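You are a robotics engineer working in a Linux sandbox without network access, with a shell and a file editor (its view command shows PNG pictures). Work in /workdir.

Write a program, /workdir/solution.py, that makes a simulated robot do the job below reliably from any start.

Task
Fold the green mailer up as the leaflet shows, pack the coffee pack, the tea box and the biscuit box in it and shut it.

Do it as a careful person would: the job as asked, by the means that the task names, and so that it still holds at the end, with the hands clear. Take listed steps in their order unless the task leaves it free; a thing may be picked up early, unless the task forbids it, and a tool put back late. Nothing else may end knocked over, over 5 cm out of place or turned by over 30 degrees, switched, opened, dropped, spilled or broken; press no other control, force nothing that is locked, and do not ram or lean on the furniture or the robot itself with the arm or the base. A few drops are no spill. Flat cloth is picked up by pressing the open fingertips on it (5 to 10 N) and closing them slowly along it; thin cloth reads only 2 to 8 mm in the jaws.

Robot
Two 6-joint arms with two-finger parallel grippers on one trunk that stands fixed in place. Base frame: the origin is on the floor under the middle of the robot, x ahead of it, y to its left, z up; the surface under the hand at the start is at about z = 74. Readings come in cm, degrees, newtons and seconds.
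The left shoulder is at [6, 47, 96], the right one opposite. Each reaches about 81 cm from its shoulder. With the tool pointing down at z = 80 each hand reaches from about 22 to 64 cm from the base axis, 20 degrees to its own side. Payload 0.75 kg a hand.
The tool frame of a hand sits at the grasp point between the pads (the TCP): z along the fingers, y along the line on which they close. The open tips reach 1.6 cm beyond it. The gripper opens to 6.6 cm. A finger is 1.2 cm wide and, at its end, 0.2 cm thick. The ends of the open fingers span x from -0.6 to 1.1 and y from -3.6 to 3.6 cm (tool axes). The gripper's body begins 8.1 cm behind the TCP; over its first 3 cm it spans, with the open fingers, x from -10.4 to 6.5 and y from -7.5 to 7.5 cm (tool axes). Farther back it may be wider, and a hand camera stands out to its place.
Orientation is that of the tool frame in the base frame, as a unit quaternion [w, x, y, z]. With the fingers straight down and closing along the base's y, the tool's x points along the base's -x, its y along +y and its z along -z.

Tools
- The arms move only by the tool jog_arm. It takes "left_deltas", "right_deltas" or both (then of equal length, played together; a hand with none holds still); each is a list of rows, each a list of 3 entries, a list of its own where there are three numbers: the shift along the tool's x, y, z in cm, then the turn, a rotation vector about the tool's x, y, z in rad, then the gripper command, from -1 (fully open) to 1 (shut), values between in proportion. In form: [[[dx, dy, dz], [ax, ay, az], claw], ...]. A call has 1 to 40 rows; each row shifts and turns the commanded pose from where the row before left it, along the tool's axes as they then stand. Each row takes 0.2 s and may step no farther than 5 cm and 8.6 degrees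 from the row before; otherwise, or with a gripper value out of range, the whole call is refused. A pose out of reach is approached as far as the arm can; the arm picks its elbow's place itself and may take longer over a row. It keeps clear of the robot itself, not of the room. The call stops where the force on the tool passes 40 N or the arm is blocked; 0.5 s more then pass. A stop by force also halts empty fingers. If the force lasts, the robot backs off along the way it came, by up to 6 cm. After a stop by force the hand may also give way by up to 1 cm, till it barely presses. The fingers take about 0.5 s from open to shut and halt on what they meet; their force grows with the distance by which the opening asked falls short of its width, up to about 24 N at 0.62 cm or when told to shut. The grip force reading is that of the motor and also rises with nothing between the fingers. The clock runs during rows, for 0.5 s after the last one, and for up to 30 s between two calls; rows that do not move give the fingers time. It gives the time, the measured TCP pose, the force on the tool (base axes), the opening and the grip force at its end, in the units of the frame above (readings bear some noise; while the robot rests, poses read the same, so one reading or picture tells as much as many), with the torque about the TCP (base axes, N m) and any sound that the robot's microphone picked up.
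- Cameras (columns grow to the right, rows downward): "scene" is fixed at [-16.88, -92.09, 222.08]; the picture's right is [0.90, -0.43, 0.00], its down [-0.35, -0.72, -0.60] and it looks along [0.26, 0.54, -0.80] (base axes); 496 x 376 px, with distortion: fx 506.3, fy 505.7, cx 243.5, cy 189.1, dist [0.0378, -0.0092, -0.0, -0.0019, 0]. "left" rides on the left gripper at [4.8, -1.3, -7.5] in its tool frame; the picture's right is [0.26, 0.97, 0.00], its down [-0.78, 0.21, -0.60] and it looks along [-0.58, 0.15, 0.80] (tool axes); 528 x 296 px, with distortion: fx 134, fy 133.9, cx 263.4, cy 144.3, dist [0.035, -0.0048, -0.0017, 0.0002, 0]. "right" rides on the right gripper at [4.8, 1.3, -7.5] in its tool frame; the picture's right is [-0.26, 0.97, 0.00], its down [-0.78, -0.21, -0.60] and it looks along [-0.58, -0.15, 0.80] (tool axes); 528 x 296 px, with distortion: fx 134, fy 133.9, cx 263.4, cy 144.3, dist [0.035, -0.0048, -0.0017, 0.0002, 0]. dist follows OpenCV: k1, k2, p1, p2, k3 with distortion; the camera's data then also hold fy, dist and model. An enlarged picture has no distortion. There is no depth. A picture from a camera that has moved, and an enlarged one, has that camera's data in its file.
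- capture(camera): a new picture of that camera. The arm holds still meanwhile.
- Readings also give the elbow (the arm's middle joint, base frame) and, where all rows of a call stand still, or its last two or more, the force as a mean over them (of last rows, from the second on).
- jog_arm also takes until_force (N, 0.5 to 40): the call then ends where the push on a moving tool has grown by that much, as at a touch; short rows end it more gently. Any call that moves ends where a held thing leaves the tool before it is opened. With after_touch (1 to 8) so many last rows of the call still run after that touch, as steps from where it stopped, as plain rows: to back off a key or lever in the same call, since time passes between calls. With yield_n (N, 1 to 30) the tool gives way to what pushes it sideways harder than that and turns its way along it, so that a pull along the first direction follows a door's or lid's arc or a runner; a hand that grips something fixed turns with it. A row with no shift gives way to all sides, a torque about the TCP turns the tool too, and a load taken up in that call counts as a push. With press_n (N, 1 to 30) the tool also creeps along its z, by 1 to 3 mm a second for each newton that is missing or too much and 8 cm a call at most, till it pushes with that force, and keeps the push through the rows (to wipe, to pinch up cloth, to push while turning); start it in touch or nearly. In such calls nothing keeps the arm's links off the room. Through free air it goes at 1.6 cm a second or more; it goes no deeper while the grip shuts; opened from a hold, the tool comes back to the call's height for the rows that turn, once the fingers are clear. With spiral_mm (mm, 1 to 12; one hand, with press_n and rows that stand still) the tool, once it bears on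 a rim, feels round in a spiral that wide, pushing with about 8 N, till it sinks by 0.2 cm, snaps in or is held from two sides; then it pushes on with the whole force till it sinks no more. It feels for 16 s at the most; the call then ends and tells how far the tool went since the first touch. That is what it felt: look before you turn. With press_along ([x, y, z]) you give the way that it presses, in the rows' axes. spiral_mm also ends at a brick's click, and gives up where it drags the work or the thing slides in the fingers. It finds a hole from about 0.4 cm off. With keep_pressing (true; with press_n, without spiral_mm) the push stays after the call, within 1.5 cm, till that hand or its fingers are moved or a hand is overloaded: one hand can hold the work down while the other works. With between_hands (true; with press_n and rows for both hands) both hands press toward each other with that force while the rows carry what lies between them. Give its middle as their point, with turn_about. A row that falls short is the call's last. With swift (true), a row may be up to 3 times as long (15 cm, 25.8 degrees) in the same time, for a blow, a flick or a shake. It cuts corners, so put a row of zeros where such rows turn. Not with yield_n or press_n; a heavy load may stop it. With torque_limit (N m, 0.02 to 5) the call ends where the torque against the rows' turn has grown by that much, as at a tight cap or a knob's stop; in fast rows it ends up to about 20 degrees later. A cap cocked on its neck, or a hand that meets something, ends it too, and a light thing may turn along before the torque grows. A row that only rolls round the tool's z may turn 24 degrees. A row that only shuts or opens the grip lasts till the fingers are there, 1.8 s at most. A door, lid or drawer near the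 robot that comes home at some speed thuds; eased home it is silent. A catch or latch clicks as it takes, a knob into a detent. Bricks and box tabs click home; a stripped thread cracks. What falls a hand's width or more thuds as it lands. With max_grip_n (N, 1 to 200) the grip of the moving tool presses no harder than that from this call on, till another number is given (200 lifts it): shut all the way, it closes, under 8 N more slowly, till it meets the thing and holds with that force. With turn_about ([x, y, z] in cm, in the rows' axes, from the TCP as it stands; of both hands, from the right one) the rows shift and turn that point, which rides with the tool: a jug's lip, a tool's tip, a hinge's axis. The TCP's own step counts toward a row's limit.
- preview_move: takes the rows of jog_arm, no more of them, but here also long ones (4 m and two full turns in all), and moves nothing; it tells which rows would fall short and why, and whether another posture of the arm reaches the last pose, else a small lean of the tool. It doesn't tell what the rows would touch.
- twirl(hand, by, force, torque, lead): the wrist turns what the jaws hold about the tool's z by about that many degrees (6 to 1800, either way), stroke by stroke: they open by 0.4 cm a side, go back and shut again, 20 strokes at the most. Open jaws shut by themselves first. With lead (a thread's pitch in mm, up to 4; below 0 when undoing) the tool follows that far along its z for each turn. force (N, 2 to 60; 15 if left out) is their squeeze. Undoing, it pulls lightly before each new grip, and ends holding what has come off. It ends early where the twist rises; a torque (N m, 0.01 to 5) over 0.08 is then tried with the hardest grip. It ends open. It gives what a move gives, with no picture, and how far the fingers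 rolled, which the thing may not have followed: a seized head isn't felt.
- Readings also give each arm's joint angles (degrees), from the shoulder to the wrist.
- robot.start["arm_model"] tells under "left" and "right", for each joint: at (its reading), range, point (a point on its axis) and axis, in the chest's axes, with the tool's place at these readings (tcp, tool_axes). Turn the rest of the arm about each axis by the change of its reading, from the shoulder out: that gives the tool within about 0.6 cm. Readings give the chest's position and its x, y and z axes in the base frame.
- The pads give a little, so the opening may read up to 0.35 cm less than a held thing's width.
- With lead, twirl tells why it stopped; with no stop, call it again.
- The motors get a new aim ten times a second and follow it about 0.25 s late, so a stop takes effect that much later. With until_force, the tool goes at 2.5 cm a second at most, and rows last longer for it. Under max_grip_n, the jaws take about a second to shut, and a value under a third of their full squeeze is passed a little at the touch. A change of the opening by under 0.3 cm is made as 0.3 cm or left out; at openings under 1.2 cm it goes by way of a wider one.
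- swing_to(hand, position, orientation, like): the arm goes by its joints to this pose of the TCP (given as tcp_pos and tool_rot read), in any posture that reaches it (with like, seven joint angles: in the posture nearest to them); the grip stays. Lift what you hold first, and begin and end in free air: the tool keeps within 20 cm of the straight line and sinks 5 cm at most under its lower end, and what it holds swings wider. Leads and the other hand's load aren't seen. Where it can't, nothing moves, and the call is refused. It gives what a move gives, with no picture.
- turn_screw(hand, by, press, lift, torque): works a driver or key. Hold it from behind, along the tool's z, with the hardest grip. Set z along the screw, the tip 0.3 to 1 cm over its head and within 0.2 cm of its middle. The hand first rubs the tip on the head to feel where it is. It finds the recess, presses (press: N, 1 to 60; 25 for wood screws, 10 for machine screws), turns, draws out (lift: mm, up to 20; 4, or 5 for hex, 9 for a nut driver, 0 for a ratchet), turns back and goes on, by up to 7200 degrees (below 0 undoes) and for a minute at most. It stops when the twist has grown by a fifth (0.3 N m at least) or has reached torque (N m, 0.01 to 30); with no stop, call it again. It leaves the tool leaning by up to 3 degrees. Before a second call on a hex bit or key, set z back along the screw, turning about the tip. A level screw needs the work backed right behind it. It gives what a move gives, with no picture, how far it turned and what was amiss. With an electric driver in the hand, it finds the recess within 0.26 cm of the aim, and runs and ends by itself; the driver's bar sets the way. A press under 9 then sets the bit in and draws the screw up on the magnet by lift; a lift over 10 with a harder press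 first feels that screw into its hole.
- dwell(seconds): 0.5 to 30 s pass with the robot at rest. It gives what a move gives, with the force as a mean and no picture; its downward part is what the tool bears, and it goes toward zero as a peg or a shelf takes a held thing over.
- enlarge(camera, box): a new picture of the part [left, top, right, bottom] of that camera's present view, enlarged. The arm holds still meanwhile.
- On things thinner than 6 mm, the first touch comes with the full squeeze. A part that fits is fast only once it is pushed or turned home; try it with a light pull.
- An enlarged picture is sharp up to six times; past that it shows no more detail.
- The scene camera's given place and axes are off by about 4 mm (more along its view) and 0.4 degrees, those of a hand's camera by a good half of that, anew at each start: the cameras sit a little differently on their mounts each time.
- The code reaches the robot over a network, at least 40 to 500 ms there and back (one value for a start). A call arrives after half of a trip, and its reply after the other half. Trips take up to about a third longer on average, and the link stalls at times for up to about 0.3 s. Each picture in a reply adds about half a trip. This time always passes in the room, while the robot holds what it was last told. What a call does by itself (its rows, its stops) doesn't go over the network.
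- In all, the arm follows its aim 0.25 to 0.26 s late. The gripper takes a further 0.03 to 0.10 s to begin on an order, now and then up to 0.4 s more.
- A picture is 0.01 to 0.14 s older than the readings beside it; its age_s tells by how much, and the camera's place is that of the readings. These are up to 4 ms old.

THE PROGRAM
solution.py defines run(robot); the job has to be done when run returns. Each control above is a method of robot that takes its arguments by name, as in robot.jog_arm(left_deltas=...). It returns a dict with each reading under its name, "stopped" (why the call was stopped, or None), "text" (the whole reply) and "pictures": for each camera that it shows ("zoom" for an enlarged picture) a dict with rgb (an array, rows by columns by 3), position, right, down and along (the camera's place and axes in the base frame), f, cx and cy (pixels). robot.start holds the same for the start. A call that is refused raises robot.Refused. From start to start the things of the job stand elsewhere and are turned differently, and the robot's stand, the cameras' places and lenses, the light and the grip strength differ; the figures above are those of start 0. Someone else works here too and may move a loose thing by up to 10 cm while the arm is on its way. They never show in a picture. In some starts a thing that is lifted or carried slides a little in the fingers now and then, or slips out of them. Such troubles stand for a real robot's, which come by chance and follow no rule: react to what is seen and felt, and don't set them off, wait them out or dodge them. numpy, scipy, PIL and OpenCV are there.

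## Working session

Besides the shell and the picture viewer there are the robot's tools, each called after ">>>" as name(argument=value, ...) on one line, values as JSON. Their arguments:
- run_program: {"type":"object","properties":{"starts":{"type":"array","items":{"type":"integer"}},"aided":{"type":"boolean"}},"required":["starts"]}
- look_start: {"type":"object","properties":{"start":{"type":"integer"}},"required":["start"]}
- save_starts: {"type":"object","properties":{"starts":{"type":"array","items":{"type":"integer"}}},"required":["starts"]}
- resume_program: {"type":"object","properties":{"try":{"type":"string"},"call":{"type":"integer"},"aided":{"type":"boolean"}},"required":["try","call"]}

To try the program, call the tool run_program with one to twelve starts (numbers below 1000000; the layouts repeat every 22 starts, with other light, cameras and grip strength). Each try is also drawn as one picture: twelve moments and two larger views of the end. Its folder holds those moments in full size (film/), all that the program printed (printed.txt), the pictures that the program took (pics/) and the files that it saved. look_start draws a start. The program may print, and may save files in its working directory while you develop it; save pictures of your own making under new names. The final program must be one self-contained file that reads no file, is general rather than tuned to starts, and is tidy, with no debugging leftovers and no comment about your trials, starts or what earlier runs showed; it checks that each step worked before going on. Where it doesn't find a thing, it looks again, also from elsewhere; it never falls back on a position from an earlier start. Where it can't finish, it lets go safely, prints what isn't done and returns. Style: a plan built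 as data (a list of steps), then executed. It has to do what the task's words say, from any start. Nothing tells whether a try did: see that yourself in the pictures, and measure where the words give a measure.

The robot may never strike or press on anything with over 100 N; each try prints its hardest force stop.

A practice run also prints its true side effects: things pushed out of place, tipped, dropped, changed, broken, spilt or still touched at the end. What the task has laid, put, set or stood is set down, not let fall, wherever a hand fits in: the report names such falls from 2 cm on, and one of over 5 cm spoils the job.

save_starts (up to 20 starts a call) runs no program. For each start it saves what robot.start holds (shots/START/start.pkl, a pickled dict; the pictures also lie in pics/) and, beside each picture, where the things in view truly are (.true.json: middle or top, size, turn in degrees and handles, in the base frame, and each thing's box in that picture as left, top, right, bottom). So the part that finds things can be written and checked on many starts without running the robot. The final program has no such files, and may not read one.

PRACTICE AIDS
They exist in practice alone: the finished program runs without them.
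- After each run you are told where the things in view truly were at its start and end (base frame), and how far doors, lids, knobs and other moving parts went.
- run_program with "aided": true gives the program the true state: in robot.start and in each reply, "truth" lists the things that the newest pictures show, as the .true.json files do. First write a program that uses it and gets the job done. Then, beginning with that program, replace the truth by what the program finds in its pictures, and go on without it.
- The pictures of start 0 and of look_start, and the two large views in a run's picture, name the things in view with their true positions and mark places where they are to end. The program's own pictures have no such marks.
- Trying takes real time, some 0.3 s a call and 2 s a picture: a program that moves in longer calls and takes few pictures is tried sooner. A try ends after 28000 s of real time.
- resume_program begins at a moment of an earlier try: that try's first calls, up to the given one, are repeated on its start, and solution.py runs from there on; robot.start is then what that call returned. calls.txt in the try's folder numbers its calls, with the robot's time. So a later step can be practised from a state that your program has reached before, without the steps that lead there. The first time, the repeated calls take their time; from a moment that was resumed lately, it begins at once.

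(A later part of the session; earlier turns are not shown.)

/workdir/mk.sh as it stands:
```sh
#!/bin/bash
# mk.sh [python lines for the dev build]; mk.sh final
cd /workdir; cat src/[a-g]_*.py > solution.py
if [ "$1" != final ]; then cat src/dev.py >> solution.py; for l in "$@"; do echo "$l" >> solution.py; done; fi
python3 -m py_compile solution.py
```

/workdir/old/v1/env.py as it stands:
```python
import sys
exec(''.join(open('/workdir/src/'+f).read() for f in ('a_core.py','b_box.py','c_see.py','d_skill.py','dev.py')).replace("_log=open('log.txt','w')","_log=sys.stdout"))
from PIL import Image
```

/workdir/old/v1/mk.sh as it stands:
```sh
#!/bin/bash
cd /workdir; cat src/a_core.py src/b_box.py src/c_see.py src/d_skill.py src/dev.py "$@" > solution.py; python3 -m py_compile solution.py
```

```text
truly, at the start (base frame, cm): green mailer middle [32.2, 8.5, 74.1], turned -97.0 degrees; coffee pack middle [23.5, 33.7, 75.6], turned 172.0 degrees; green mailer inside top [32.6, 8.4, 74.3], turned -97.0 degrees; tea box middle [54.3, 29.7, 75.5], turned 48.0 degrees; biscuit box middle [37.4, -33.0, 75.3], turned -84.0 degrees; green mailer right outer wall middle [30.7, -4.9, 74.1], turned to 0.0 degrees (shut 90.0, open 0.0); green mailer right wall top middle [30.3, -8.4, 74.1], turned to 0.0 degrees (shut 90.0, open 0.0); green mailer right back ear middle [39.9, -5.3, 74.1], turned to 0.0 degrees (shut 90.0, open 0.0); green mailer right inner wall middle [29.9, -11.8, 74.1], turned to 0.0 degrees (shut 90.0, open 0.0); green mailer left inner wall middle [34.6, 28.7, 74.1], turned to 0.0 degrees (shut 90.0, open 0.0); green mailer left wall top middle [34.2, 25.3, 74.1], turned to 0.0 degrees (shut 90.0, open 0.0); green mailer right front ear middle [21.6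, -3.1, 74.1], turned to -0.0 degrees (shut 90.0, open 0.0); green mailer left outer wall middle [33.8, 21.9, 74.1], turned to 0.0 degrees (shut 90.0, open 0.0); green mailer right lid wing middle [49.3, -5.2, 74.1], turned to 0.0 degrees (shut 90.0, open 0.0); green mailer back wall middle [41.5, 7.4, 74.1], turned to -0.0 degrees (shut 90.0, open 0.0); green mailer left back ear middle [42.8, 20.1, 74.1], turned to 0.0 degrees (shut 90.0, open 0.0)
truly, at the end (base frame, cm): green mailer right wall top middle [35.7, -13.3, 80.4], turned to 94.8 degrees (shut 90.0, open 0.0); green mailer right outer wall middle [35.7, -13.6, 77.3], turned to 89.6 degrees (shut 90.0, open 0.0); green mailer right lid wing middle [35.8, -12.5, 77.9], turned to 89.0 degrees (shut 90.0, open 0.0); green mailer right inner wall middle [35.8, -12.9, 77.3], turned to 84.6 degrees (shut 90.0, open 0.0)
truly, parts that move: green mailer right outer wall turns from 90 (shut) to 0 (open) degrees: 0 at the start, 0 to 90.4 on the way, 89.6 at the end; green mailer right wall top turns from 90 (shut) to 0 (open) degrees: 0 at the start, -0.1 to 99.4 on the way, 94.8 at the end; green mailer right back ear turns from 90 (shut) to 0 (open) degrees: 0 at the start, -69.9 to 146.4 on the way, 89.6 at the end; green mailer right inner wall turns from 90 (shut) to 0 (open) degrees: 0 at the start, 0 to 107.6 on the way, 84.6 at the end; green mailer left inner wall turns from 90 (shut) to 0 (open) degrees: 0 at the start, 0 to 108.9 on the way, 84.6 at the end; green mailer left wall top turns from 90 (shut) to 0 (open) degrees: 0 at the start, -0.6 to 99 on the way, 94.8 at the end; green mailer right front ear turns from 90 (shut) to 0 (open) degrees: -0 at the start, -0 to 153.8 on the way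, 89.5 at the end; green mailer left outer wall turns from 90 (shut) to 0 (open) degrees: 0 at the start, -0.1 to 90.4 on the way, 89.6 at the end
pack the tea box: the hand has no room at the tea box
The mailer is folded, packed and shut.

start 131: the program ran to its end; ended at 1623 s after 728 calls; force stops 0; side effects: none; picture: runs/100_start131/film.png
truly, at the start (base frame, cm): green mailer middle [30.3, 7.1, 74.1], turned -99.0 degrees; coffee pack middle [26.6, 45.8, 75.6], turned 135.0 degrees; green mailer inside top [30.7, 7.1, 74.3], turned -99.0 degrees; tea box middle [51.4, 27.9, 75.5], turned 100.0 degrees; biscuit box middle [30.7, -31.3, 75.3], turned -26.0 degrees; green mailer right outer wall middle [28.2, -6.2, 74.1], turned to 0.0 degrees (shut 90.0, open 0.0); green mailer right wall top middle [27.7, -9.7, 74.1], turned to 0.0 degrees (shut 90.0, open 0.0); green mailer right back ear middle [37.4, -6.9, 74.1], turned to 0.0 degrees (shut 90.0, open 0.0); green mailer right front ear middle [19.3, -4.1, 74.1], turned to -0.0 degrees (shut 90.0, open 0.0); green mailer right inner wall middle [27.2, -13.1, 74.1], turned to 0.0 degrees (shut 90.0, open 0.0); green mailer back wall middle [39.5, 5.7, 74.1], turned to -0.0 degrees (shut 90.0, open 0.0); green mailer front wall middle [21.1, 8.5, 74.1], turned to 0.0 degrees (shut 90.0, open 0.0); green mailer right lid wing middle [46.8, -7.1, 74.1], turned to 0.0 degrees (shut 90.0, open 0.0); green mailer lid middle [48.5, 4.3, 74.1], turned to -0.0 degrees (shut 90.0, open 0.0); green mailer left outer wall middle [32.4, 20.5, 74.1], turned to 0.0 degrees (shut 90.0, open 0.0); green mailer left inner wall middle [33.4, 27.3, 74.1], turned to 0.0 degrees (shut 90.0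, open 0.0)
truly, at the end (base frame, cm): green mailer middle [37.0, -2.5, 74.1], turned -91.0 degrees; coffee pack middle [37.2, 3.4, 75.9], turned -92.0 degrees; tea box middle [38.2, -8.0, 75.8], turned 90.0 degrees; biscuit box middle [37.3, -3.0, 75.6], turned 90.0 degrees; green mailer right lid wing middle [37.3, -11.9, 83.8], turned to 86.6 degrees (shut 90.0, open 0.0); green mailer right wall top middle [36.8, -12.5, 80.4], turned to 94.8 degrees (shut 90.0, open 0.0); green mailer right front ear middle [33.3, -12.4, 77.2], turned to 89.5 degrees (shut 90.0, open 0.0); green mailer right outer wall middle [36.7, -12.9, 77.3], turned to 89.6 degrees (shut 90.0, open 0.0); green mailer tuck flap middle [32.9, -2.4, 89.7], turned to 54.5 degrees (shut 90.0, open 0.0); green mailer right inner wall middle [36.8, -12.2, 77.3], turned to 84.5 degrees (shut 90.0, open 0.0)
truly, parts that move: green mailer right outer wall turns from 90 (shut) to 0 (open) degrees: 0 at the start, 0 to 90.4 on the way, 89.6 at the end; green mailer right wall top turns from 90 (shut) to 0 (open) degrees: 0 at the start, 0 to 98.4 on the way, 94.8 at the end; green mailer right back ear turns from 90 (shut) to 0 (open) degrees: 0 at the start, -69.3 to 145 on the way, 89.5 at the end; green mailer right front ear turns from 90 (shut) to 0 (open) degrees: -0 at the start, -1.3 to 157.4 on the way, 89.5 at the end; green mailer right inner wall turns from 90 (shut) to 0 (open) degrees: 0 at the start, -0.1 to 107.7 on the way, 84.5 at the end; green mailer back wall turns from 90 (shut) to 0 (open) degrees: -0 at the start, -0.5 to 159.8 on the way, 90.1 at the end; green mailer front wall turns from 90 (shut) to 0 (open) degrees: 0 at the start, 0 to 135.2 on the way, 89.6 at the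 end; green mailer right lid wing turns from 90 (shut) to 0 (open) degrees: 0 at the start, -7.8 to 94 on the way, 86.6 at the end
tuck the flap in: the right hand cannot reach [48. -5. 91.]
tuck the flap in: the right hand cannot reach [48. -5. 91.]
tuck the flap in: the right hand cannot reach [48. -5. 91.]
tuck the flap in: the right hand cannot reach [48. -5. 91.]
tuck the flap in: the right hand cannot reach [48. -5. 91.]
tuck the flap in: the right hand cannot reach [48. -5. 91.]
tuck the flap in: the right hand cannot reach [48. -5. 91.]
tuck the flap in: the right hand cannot reach [48. -5. 91.]
tuck the flap in: the right hand cannot reach [48. -5. 91.]
tuck the flap in: the right hand cannot reach [48. -5. 91.]
Not done: tuck the flap in; press the lid shut
```

View /workdir/runs/100_start124/film.png

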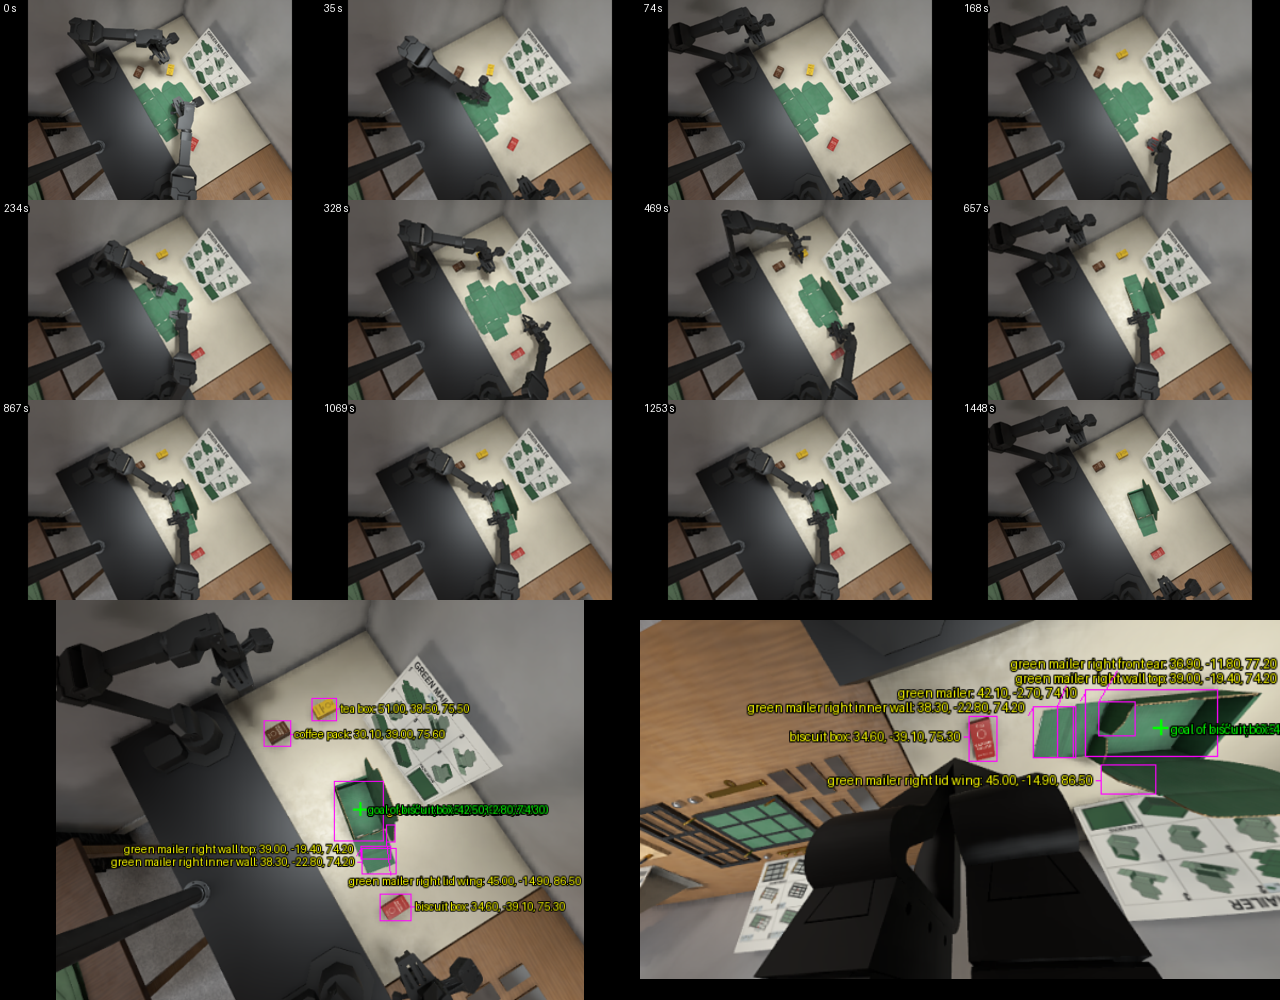

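```bash
cd /workdir; grep -n -i "stop\|click" runs/100_start124/calls.txt | head; head -3 runs/100_start124/calls.txt; ls runs/100_start124/pics | tail -75 | grep png | tr '\n' ' '; cat dry.py; cat rs.sh
```

```text
1 1.7 s swing_to
2 3.7 s swing_to
3 5.1 s jog_arm
330_left.png 331_zoom.png 338_left.png 340_left.png 341_zoom.png 352_left.png 354_left.png 355_zoom.png 371_left.png 373_left.png 374_zoom.png 404_left.png 406_left.png 407_zoom.png 434_left.png 436_left.png 437_zoom.png 465_left.png 467_left.png 468_zoom.png 495_left.png 497_left.png 498_zoom.png 527_left.png 529_left.png 530_zoom.png 557_left.png 559_left.png 560_zoom.png 589_left.png 591_left.png 592_zoom.png 621_left.png 623_left.png 624_zoom.png 653_left.png 655_left.png 656_zoom.png exec(open('/workdir/env.py').read())
dump=lambda *a:None
class Fake:
    Refused=KeyError
    def __init__(s,n):
        s.start=pickle.load(open(f'/workdir/shots/{n}/start.pkl','rb')); s.start.pop('truth',None); s.T={}
        for f in glob.glob(f'/workdir/shots/{n}/pics/*.true.json'):
            for t in json.load(open(f))['things']: s.T[t['name']]=t
def fcall(s,name,**a):
    DEV.n+=1; s.now=dict(s.now)
    if name=='swing_to': s.goal[a['hand']]=np.delete(a['like'],2)
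    for h in HANDS:
        s.now[h+'_joint angles']=np.insert(s.goal[h],2,0); s.now[h+'_grip_width']=max(jaw_gap(s.grip[h]),5)
    s.now['stopped']=None; s.now['text']=''; s.clicks+=1; return s.now
Rig.call=fcall
_row=Rig.row
def row(s,hand,goal,grip,push):
    q0=s.goal[hand]; r=_row(s,hand,goal,grip,push); a=s.arms[hand]
    W=STAT.setdefault(CUR[0],dict(clamp=0,jump=0,q5=99,lim=99,room=99,other=99))
    W['clamp']+=np.linalg.norm(r[0])>4.9 or np.linalg.norm(r[1])>np.radians(8.45); W['jump']=max(W['jump'],np.abs(goal-q0).max())
    W['q5']=min(W['q5'],abs(goal[4]) if not getattr(s,'free',0) else 99); W['lim']=min(W['lim'],np.minimum(goal-a.LOW,a.HIGH-goal).min())
    p=arm_points(a,goal,grip); W['room']=min(W['room'],room_distance(p[p[:,2]>TABLE+3]).min())
    qa=a.joints_for(*s.aim[hand],goal); W['body']=min(W.get('body',99),body_distance(arm_points(a,goal if qa is None else qa,grip)).min())
    o=OTHER[hand]
    if not getattr(s,'two',0): W['other']=min(W['other'],cdist(p,arm_points(s.arms[o],s.goal[o],s.grip[o])).min())
    return r
Rig.row=row
_play=Rig.play
def play(s,tracks,**k):
    s.two=len(tracks)>1
    if s.two:
        W=STAT.setdefault(CUR[0],dict(clamp=0,jump=0,q5=99,lim=99,room=99,other=99))
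        for a,b in zip(tracks['left'],tracks['right']): W['other']=min(W['other'],cdist(arm_points(s.arms['left'],*a[:2]),arm_points(s.arms['right'],*b[:2])).min())
    _play(s,tracks,**k)
Rig.play=play
_steer=Rig.steer
def steer(s,*a,**k):
    s.free=1; _steer(s,*a,**k); s.free=0
Rig.steer=steer
def survey(s):
    T=s.rig.robot.T; P=lambda n:vec(*T[n]['centre'][:2],T[n]['yaw']+90)
    for h in HANDS: s.rig.swing(h,s.rig.solve(h,lookout(h)))
    s.box=s.seen=Mailer(P('green mailer')); s.goods={n:Good(n,P(n)) for n in SIZES}
def look(s,perhaps=None):
    for h in HANDS:
        if h!=s.holder: [s.travel(h,s.vantage(h,*st)) for st in VANTAGES[0]]
    s.seen=s.box
Job.survey=survey; Cell.look=look; Cell.approach=Cell.travel
Cell.picture=lambda s,h:None; Cell.recognise=lambda *a:None
def inspect(s,hand,name,over):
    s.travel(hand,over)
    if CUR[0].startswith('push the'):
        g=s.goods[name]; u,v,_=s.box.local(g.origin); s.goods[name]=g.at(np.r_[s.box.point(u,np.sign(v)*(8.6-g.size[1]/2),0)[:2],g.place[2]])
    return 1
Cell.inspect=inspect
CUR=['']
def perform(job,step):
    CUR[0]=step.name; n=DEV.n
    try: _perform(job,step)
    except Exception: print(step.name,traceback.format_exc()[-700:]); raise SystemExit
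    W=STAT.get(step.name)
    if W and (ALL or W['q5']<20 or W['clamp'] or W['lim']<4 or W['room']<1 or W['body']<1.4 or W['other']<4): print(f'{step.name:32}',DEV.n-n,' '.join(f'{k} {v:.1f}' for k,v in W.items()))
    if len(sys.argv)>2 and step.name.startswith('lay the'): print(DEV.n,{n[:3]:g.place.round() for n,g in job.goods.items()}); raise Halt
ALL=len(sys.argv)==2
for n in sys.argv[1:]:
    STAT={}; DEV.n=0; job=Job(Fake(int(n))); print('start',n)
    try: print([s.name for s in execute(job,make_plan())][:1],DEV.n)
    except Halt: pass
#!/bin/bash
# rs.sh "run call python" "run call python" ...
cd /workdir; L="DEV.resume=[]"
for a in "$@"; do read r n rest <<< "$a"; L="$L; DEV.resume.append(('/workdir/runs/$r/state_$(printf %03d $n).pkl',\"\"\"$rest \"\"\"))"; done
./mk.sh "$L"
```

```bash
cd /workdir; wc -l src/*.py solution.py; cat src/a_core.py
```

```text
   399 src/a_core.py
   179 src/b_box.py
   348 src/c_see.py
   333 src/d_skill.py
   146 src/dev.py
   231 src/e_fold.py
   364 src/f_pack.py
   145 src/g_plan.py
  1999 solution.py
  4144 total
"""Folds a roll-end mailer from its flat blank, packs three goods in it and shuts it.

Lengths are in cm and angles in degrees. The box frame has its origin on the table under the
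middle of the mailer's floor: u runs toward the lid, v to the left, w up.
"""
import re
from collections import Counter, namedtuple
from itertools import product

import cv2
import numpy as np
from scipy.ndimage import map_coordinates
from scipy.optimize import least_squares
from scipy.spatial import ConvexHull
from scipy.spatial.distance import cdist
from scipy.spatial.transform import Rotation

TABLE = 74.0
HANDS = ('left', 'right')
SIDE = {'left': 1, 'right': -1}
OTHER = {'left': 'right', 'right': 'left'}
OPEN, SHUT = -1.0, 1.0
X, Y, Z = np.eye(3)


class Trouble(Exception):
    """A step did not go as planned."""


# ---------------------------------------------------------------- geometry

def vec(*a):
    return np.array(a, float)


def unit(v):
    return np.asarray(v, float) / np.linalg.norm(v)


def cos(deg):
    return np.cos(np.radians(deg))


def sin(deg):
    return np.sin(np.radians(deg))


def turn(axis, deg):
    """Matrix of a turn about an axis."""
    return cv2.Rodrigues(unit(axis) * np.radians(deg))[0]


def turn_by(degs):
    """Matrix of a rotation vector given in degrees."""
    return cv2.Rodrigues(np.radians(np.asarray(degs, float)))[0]


def rotvec(R):
    return Rotation.from_matrix(R).as_rotvec()


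def lean(toward, deg, spin=0.0):
    """Fingers down, the wrist leaning by deg toward an azimuth, then rolled by spin.

    With no spin the jaws close level and the hand's camera is on the lower side."""
    d = vec(cos(toward), sin(toward), 0)
    z = -d * sin(deg) - Z * cos(deg)
    x = d * cos(deg) - Z * sin(deg)
    return np.column_stack([x, np.cross(z, x), z]) @ turn(Z, spin)


DOWN = lean(180, 0)


def tilt(toward_u, toward_v, roll=0.0):
    """Fingers down, rolled about the upright, then with the wrist leaning toward u and v.

    With no roll the jaws close along v and the hand's camera is on the side of -u."""
    return turn_by([-toward_v, toward_u, 0]) @ turn(Z, roll) @ DOWN


def mirrored(hand, R):
    """Tool axes given for the left hand, for either hand."""
    m = np.diag([1.0, SIDE[hand], 1.0])
    return m @ R @ m


# push is the force, in newtons and base axes, that the fingertips are to exert on what they touch.
Pose = namedtuple('Pose', 'p R grip push', defaults=[np.zeros(3)])


def backed(pose, by):
    """The pose drawn back along the fingers."""
    return pose._replace(p=pose.p - by * pose.R[:, 2], push=np.zeros(3))


def shifted(pose, by):
    return pose._replace(p=pose.p + by, push=np.zeros(3))


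def jaw_gap(grip):
    return 3.3 * (1 - grip)


def fingertip(grip=SHUT, finger=0):
    return vec(0.2, finger * (jaw_gap(grip) / 2 + 0.1), 1.6)


def grip_for(gap):
    return float(np.clip(1 - gap / 3.3, OPEN, SHUT))


# ---------------------------------------------------------------- arms

class Arm:
    """Kinematics of one arm, with the errors that part its true pose from its readings."""

    UPPER, FORE, HAND, CRANK = 30.59, 30.0, 20.0, 11.31
    LOW = vec(-170, -100, 5, -170, -100, -172)
    HIGH = vec(170, 68, 172, 170, 122, 172)
    TOOL = np.array([[0, 0, 1.0], [0, 1, 0], [-1, 0, 0]])
    GIVE = vec(0.38, 0.2, 0.2, 0.45, 0.3, 0.8)  # degrees for one N m
    # Spread of the errors: joint zeros, stand's tilt, stand's place, camera's turn, camera's place.
    SPREAD = vec(1, 1.2, 1.2, 3, 2.5, 2.5, .3, .3, .3, .3, .15, .25, .25, .25, .22, .15, .25)

    def __init__(self, name):
        self.name = name
        self.mirror = np.diag([1.0, -SIDE[name], 1.0])
        self.shoulder = vec(6, 47 * SIDE[name], 96)
        self.errors = np.zeros(17)
        self.lag = Lag()

    def links(self, q):
        """Elbow, wrist, tool place and tool axes for joint angles."""
        rise, dip = 90 - q[1] - self.CRANK, q[1] + q[2] - 90
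        out = vec(cos(q[0]), sin(q[0]), 0)
        elbow = self.UPPER * (out * cos(rise) + Z * sin(rise))
        wrist = elbow + self.FORE * (out * cos(dip) - Z * sin(dip))
        R = turn(Z, q[0]) @ turn(Y, dip) @ turn(X, q[3]) @ turn(Y, q[4]) @ turn(X, q[5]) @ self.TOOL
        m, s = self.mirror, self.shoulder
        return s + m @ elbow, s + m @ wrist, s + m @ (wrist + self.HAND * R[:, 2]), m @ R @ m

    def read_pose(self, q):
        return self.links(q)[2:]

    def true_pose(self, q, errors=None):
        e = self.errors if errors is None else errors
        p, R = self.read_pose(q + e[:6])
        tilt = turn_by([e[6], e[7], 0])
        return self.shoulder + tilt @ (p - self.shoulder) + e[8:11], tilt @ R

    def joints_for(self, p, R, near=None, bend=0):
        """The readings at which the tool truly has this pose; None if there are none."""
        e, m = self.errors, self.mirror
        tilt = turn_by([e[6], e[7], 0]).T
        R = m @ tilt @ R @ m
        d = m @ tilt @ (p - e[8:11] - self.shoulder) - self.HAND * R[:, 2]
        reach, far = np.hypot(d[0], d[1]), np.linalg.norm(d)
        if far > self.UPPER + self.FORE - 0.1:
            return None
        swing = np.degrees(np.arctan2(d[1], d[0]))
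        rise = np.degrees(np.arctan2(d[2], reach)
                          + np.arccos((self.UPPER ** 2 + far ** 2 - self.FORE ** 2) / (2 * self.UPPER * far)))
        dip = np.degrees(np.arctan2(self.UPPER * sin(rise) - d[2], reach - self.UPPER * cos(rise)))
        M = (turn(Z, swing) @ turn(Y, dip)).T @ R @ self.TOOL.T
        a, b, c = np.degrees([np.arctan2(M[1, 0], -M[2, 0]), np.arccos(np.clip(M[0, 0], -1, 1)),
                              np.arctan2(M[0, 1], M[0, 2])])
        wrists = [vec(a, b, c), vec(a % 360 - 180, -b, c % 360 - 180)]
        if bend:
            wrist = wrists[bend < 0]
        elif near is None:
            wrist = min(wrists, key=lambda w: abs(w[0]))
        else:
            wrists = [w + 360 * np.round((near[3:] - w) / 360) for w in wrists]
            wrist = min(wrists, key=lambda w: np.abs(w - near[3:]).sum())
        shoulder = 90 - rise - self.CRANK
        q = np.r_[swing, shoulder, dip + 90 - shoulder, wrist] - e[:6]
        return q if (q > self.LOW).all() and (q < self.HIGH).all() else None

    def has_play(self, pose):
        """Whether a pose is reached with every joint well inside its range, and clear of the robot's body."""
        q = self.joints_for(pose.p, pose.R)
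        return (q is not None and np.minimum(q - self.LOW, self.HIGH - q).min() > 8
                and body_distance(arm_points(self, q, pose.grip)).min() > 1)

    def strain(self, q, push):
        """How far the joints' aim must lie beyond q for the fingertips to exert a force."""
        if not push.any():
            return np.zeros(6)
        work = [push @ (p + R @ fingertip()) for p, R in map(self.read_pose, [q, *(q + 0.01 * np.eye(6))])]
        return self.GIVE * (np.array(work[1:]) - work[0]) / np.radians(0.01) / 100

    def load(self, q):
        """Rough share of its full weight that each joint bears."""
        dip = q[1] + q[2] - 90
        hand = self.mirror @ self.links(q)[3][:, 2]
        out, across = vec(cos(q[0]), sin(q[0]), 0), vec(-sin(q[0]), cos(q[0]), 0)
        elbow = 0.75 * cos(dip) + 0.25 * hand @ out
        return vec(0, 0.55 * sin(q[1] + self.CRANK) + 0.5 * elbow, elbow,
                   hand @ across * cos(dip), hand @ out * cos(q[3]), 0)


class Lag:
    """How far each joint comes to rest off its aim, by its load and the way it last went."""

    GUESS = np.array([[0, 0, -.15, 0], [.1, .5, -.5, -.5], [0, 0, -.45, 0],
                      [0, 0, -.2, 0], [0, 0, -.2, 0], [0, 0, -.3, 0]])
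    TRUST = vec(0.3, 0.15, 0.5, 0.5)

    def __init__(self):
        self.weight = np.tile(np.diag(self.TRUST), (6, 1, 1))
        self.moment = self.GUESS * self.TRUST
        self.gain = self.GUESS.copy()

    @staticmethod
    def terms(load, way):
        return np.column_stack([np.ones(6), load, way, way * load])

    def expect(self, load, way):
        return (self.terms(load, way) * self.gain).sum(1)

    def learn(self, load, way, found):
        t = self.terms(load, way)
        self.weight += t[:, :, None] * t[:, None, :]
        self.moment += t * found[:, None]
        self.gain = np.linalg.solve(self.weight, self.moment[:, :, None])[:, :, 0]


class Rig:
    """Moves the hands along true paths, making up for the arms' errors and friction."""

    ROWS = 40

    def __init__(self, robot):
        self.robot = robot
        self.arms = {h: Arm(h) for h in HANDS}
        self.now = robot.start
        self.aim, self.goal, self.push, self.way, self.turned_at, self.bias = {}, {}, {}, {}, {}, {}
        self.grip = {h: OPEN for h in HANDS}
        self.astray = set()
        self.clicks = 0
        for h in HANDS:
            self.adopt(h)

    def call(self, name, **args):
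        try:
            reply = getattr(self.robot, name)(**args)
        except self.robot.Refused as refusal:
            raise Trouble(f'{name} was refused: {refusal}') from None
        if 'left_joint angles' in reply:
            self.now = reply
        self.clicks += sum(line.count('click') for line in reply['text'].splitlines() if line.startswith('heard'))
        return reply

    def wait(self, seconds):
        self.call('dwell', seconds=seconds)

    def joints(self, hand):
        return np.delete(np.array(self.now[hand + '_joint angles'], float), 2)

    def pose(self, hand):
        """Where the tool truly is."""
        return Pose(*self.arms[hand].true_pose(self.joints(hand)), self.grip[hand])

    def tip(self, hand, pose=None):
        pose = pose or self.pose(hand)
        return pose.p + pose.R @ fingertip()

    def target(self, hand):
        """Where the tool was last sent."""
        return Pose(*self.arms[hand].true_pose(self.goal[hand]), self.grip[hand])

    def gap(self, hand):
        return self.now[hand + '_grip_width']

    def adopt(self, hand):
        """Takes the pose that is read, less its sag, as the pose that is commanded."""
        arm, q = self.arms[hand], self.joints(hand)
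        self.aim[hand], self.goal[hand] = arm.read_pose(q - 0.8 * arm.lag.expect(arm.load(q), np.zeros(6))), q
        self.push[hand], self.way[hand], self.turned_at[hand], self.bias[hand] = np.zeros(3), np.zeros(6), q, 0
        self.astray.add(hand)

    def swing(self, hand, q):
        """Sends an arm through free air by an absolute command, so that its aim is known exactly."""
        p, R = self.arms[hand].read_pose(q)
        reply = self.call('swing_to', hand=hand, position=p.tolist(), like=np.insert(q, 2, 0).tolist(),
                          orientation=np.roll(Rotation.from_matrix(R).as_quat(), 1).tolist())
        self.adopt(hand)
        if reply['stopped']:
            raise Trouble(f"the {hand} arm was stopped: {reply['stopped']}")
        self.aim[hand], self.goal[hand] = (p, R), q
        self.astray.discard(hand)

    def solve(self, hand, pose, near=None, bend=0):
        q = self.arms[hand].joints_for(pose.p, pose.R, near, bend)
        if q is None:
            raise Trouble(f'the {hand} hand cannot reach {np.round(pose.p)}')
        return q

    def line(self, hand, q0, end, count):
        """Joint angles at so many even steps of the straight way to a pose."""
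        p0, R0 = self.arms[hand].true_pose(q0)
        spin, qs = np.degrees(rotvec(R0.T @ end.R)), [q0]
        for t in np.linspace(0, 1, count + 1)[1:]:
            qs.append(self.solve(hand, Pose(p0 + (end.p - p0) * t, R0 @ turn_by(spin * t), end.grip), qs[-1]))
        return qs

    def rows_for(self, hand, qs, step, turn_step):
        """How many rows a way needs that is given by evenly spaced joint angles."""
        poses = [self.arms[hand].read_pose(q) for q in qs]
        return (len(qs) - 1) * max(max(np.linalg.norm(p1 - p) / step,
                                       np.degrees(np.linalg.norm(rotvec(R.T @ R1))) / turn_step,
                                       np.abs(q1 - q).max() / 12)
                                   for (p, R), (p1, R1), q, q1 in zip(poses, poses[1:], qs, qs[1:]))

    def move(self, paths, step=3.0, turn_step=6.0, rest=0, **options):
        """Takes each hand through its poses in straight lines, the hands keeping pace."""
        paths = {h: [w] if isinstance(w, Pose) else list(w) for h, w in paths.items()}
        tracks = {h: [(self.goal[h], self.grip[h], self.push[h])] for h in paths}
        for i in range(max(map(len, paths.values()))):
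            ends = {h: w[min(i, len(w) - 1)] for h, w in paths.items()}
            count = max(max(self.rows_for(h, self.line(h, tracks[h][-1][0], end, 6), step, turn_step),
                            np.linalg.norm(end.push - tracks[h][-1][2]) / 4, 1) for h, end in ends.items())
            count = int(np.ceil(count - 1e-3))
            for h, end in ends.items():
                q0, _, push0 = tracks[h][-1]
                pushes = np.linspace(push0, end.push, count + 1)
                tracks[h] += [(q, end.grip, push) for q, push in zip(self.line(h, q0, end, count), pushes)][1:]
        self.play({h: t[1:] + t[-1:] * rest for h, t in tracks.items()}, **options)

    def steer(self, routes, grips, **options):
        """Takes each arm evenly through its sets of joint angles."""
        tracks = {h: [self.goal[h]] for h in routes}
        self.bias.update(dict.fromkeys(routes, 0))
        for i in range(max(map(len, routes.values()))):
            ends = {h: r[min(i, len(r) - 1)] for h, r in routes.items()}
            count = max(self.rows_for(h, np.linspace(tracks[h][-1], q, 13), 3.5, 7.0) for h, q in ends.items())
            for h, q in ends.items():
                tracks[h] += list(np.linspace(tracks[h][-1], q, int(count) + 2)[1:])
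        self.play({h: [(q, grips[h], np.zeros(3)) for q in t[1:] + t[-1:]] for h, t in tracks.items()}, **options)

    def row(self, hand, goal, grip, push):
        """The row that takes a hand's joints on to their goal."""
        arm = self.arms[hand]
        q = goal + self.bias[hand] + arm.strain(goal, push)
        went = q - self.turned_at[hand]
        moved = np.abs(went) > 0.1
        self.way[hand] = np.where(moved, np.sign(went), self.way[hand])
        self.turned_at[hand] = q - np.clip(went, -0.1, 0.1)
        p0, R0 = self.aim[hand]
        p, R = arm.read_pose(q - arm.lag.expect(arm.load(q), self.way[hand]))
        shift, spin = R0.T @ (p - p0), rotvec(R0.T @ R)
        shift *= min(1, 4.95 / (np.linalg.norm(shift) + 1e-9))
        spin *= min(1, np.radians(8.5) / (np.linalg.norm(spin) + 1e-9))
        self.aim[hand] = p0 + R0 @ shift, R0 @ turn_by(np.degrees(spin))
        self.goal[hand], self.grip[hand], self.push[hand] = goal, grip, push
        return [shift.tolist(), spin.tolist(), float(grip)]

    def play(self, tracks, carrying=False, **options):
        """Sends the tracks as rows.

        Card that slips off a fingertip does not end them, and a push that comes out too hard is eased."""
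        length, first, stops, ease = len(next(iter(tracks.values()))), 0, 0, 1.0
        while first < length:
            rows = {h + '_deltas': [self.row(h, q, grip, ease * push) for q, grip, push in t[first:first + self.ROWS]]
                    for h, t in tracks.items()}
            reply = self.call('jog_arm', **rows, **options)
            if 'out of reach' in reply['text']:
                self.astray.update(tracks)
                for h in tracks:
                    if not self.push[h].any():
                        self.adopt(h)
            stopped = reply['stopped']
            if not stopped:
                first += self.ROWS
                continue
            row, stops = re.search(r'row (\d+)', stopped), stops + 1
            first = min(first + (int(row[1]) - 1 if row else 0), length - 1)
            for h in HANDS:
                self.grip[h] = tracks.setdefault(h, [(self.goal[h], self.grip[h], self.push[h])] * length)[first][1]
                self.adopt(h)
            hardest = max(np.linalg.norm(t[first][2]) for h, t in tracks.items() if OTHER[h] + ' hand)' not in stopped)
            if 'force on the tool' in stopped and ease * hardest > 15:
                ease *= 0.7
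            elif 'left the tool' not in stopped or carrying or stops > 8:
                raise Trouble(f'an arm was stopped: {stopped}')

    def trim(self, hand, **options):
        """Brings a hand in free air closer to its goal, by a bias that lasts until it is steered elsewhere."""
        for _ in range(3):
            if np.linalg.norm(self.tip(hand) - self.tip(hand, self.target(hand))) > 0.13:
                self.bias[hand] = np.clip(self.bias[hand] + 0.8 * (self.goal[hand] - self.joints(hand)), -1.5, 1.5)
                self.move({hand: self.target(hand)}, rest=1, **options)

    def learn(self, hand):
        """Notes how far a hand at rest in free air is off its aim."""
        arm, goal = self.arms[hand], self.goal[hand]
        load, way = arm.load(goal), self.way[hand]
        arm.lag.learn(load, way, self.joints(hand) - goal + arm.lag.expect(load, way))
```

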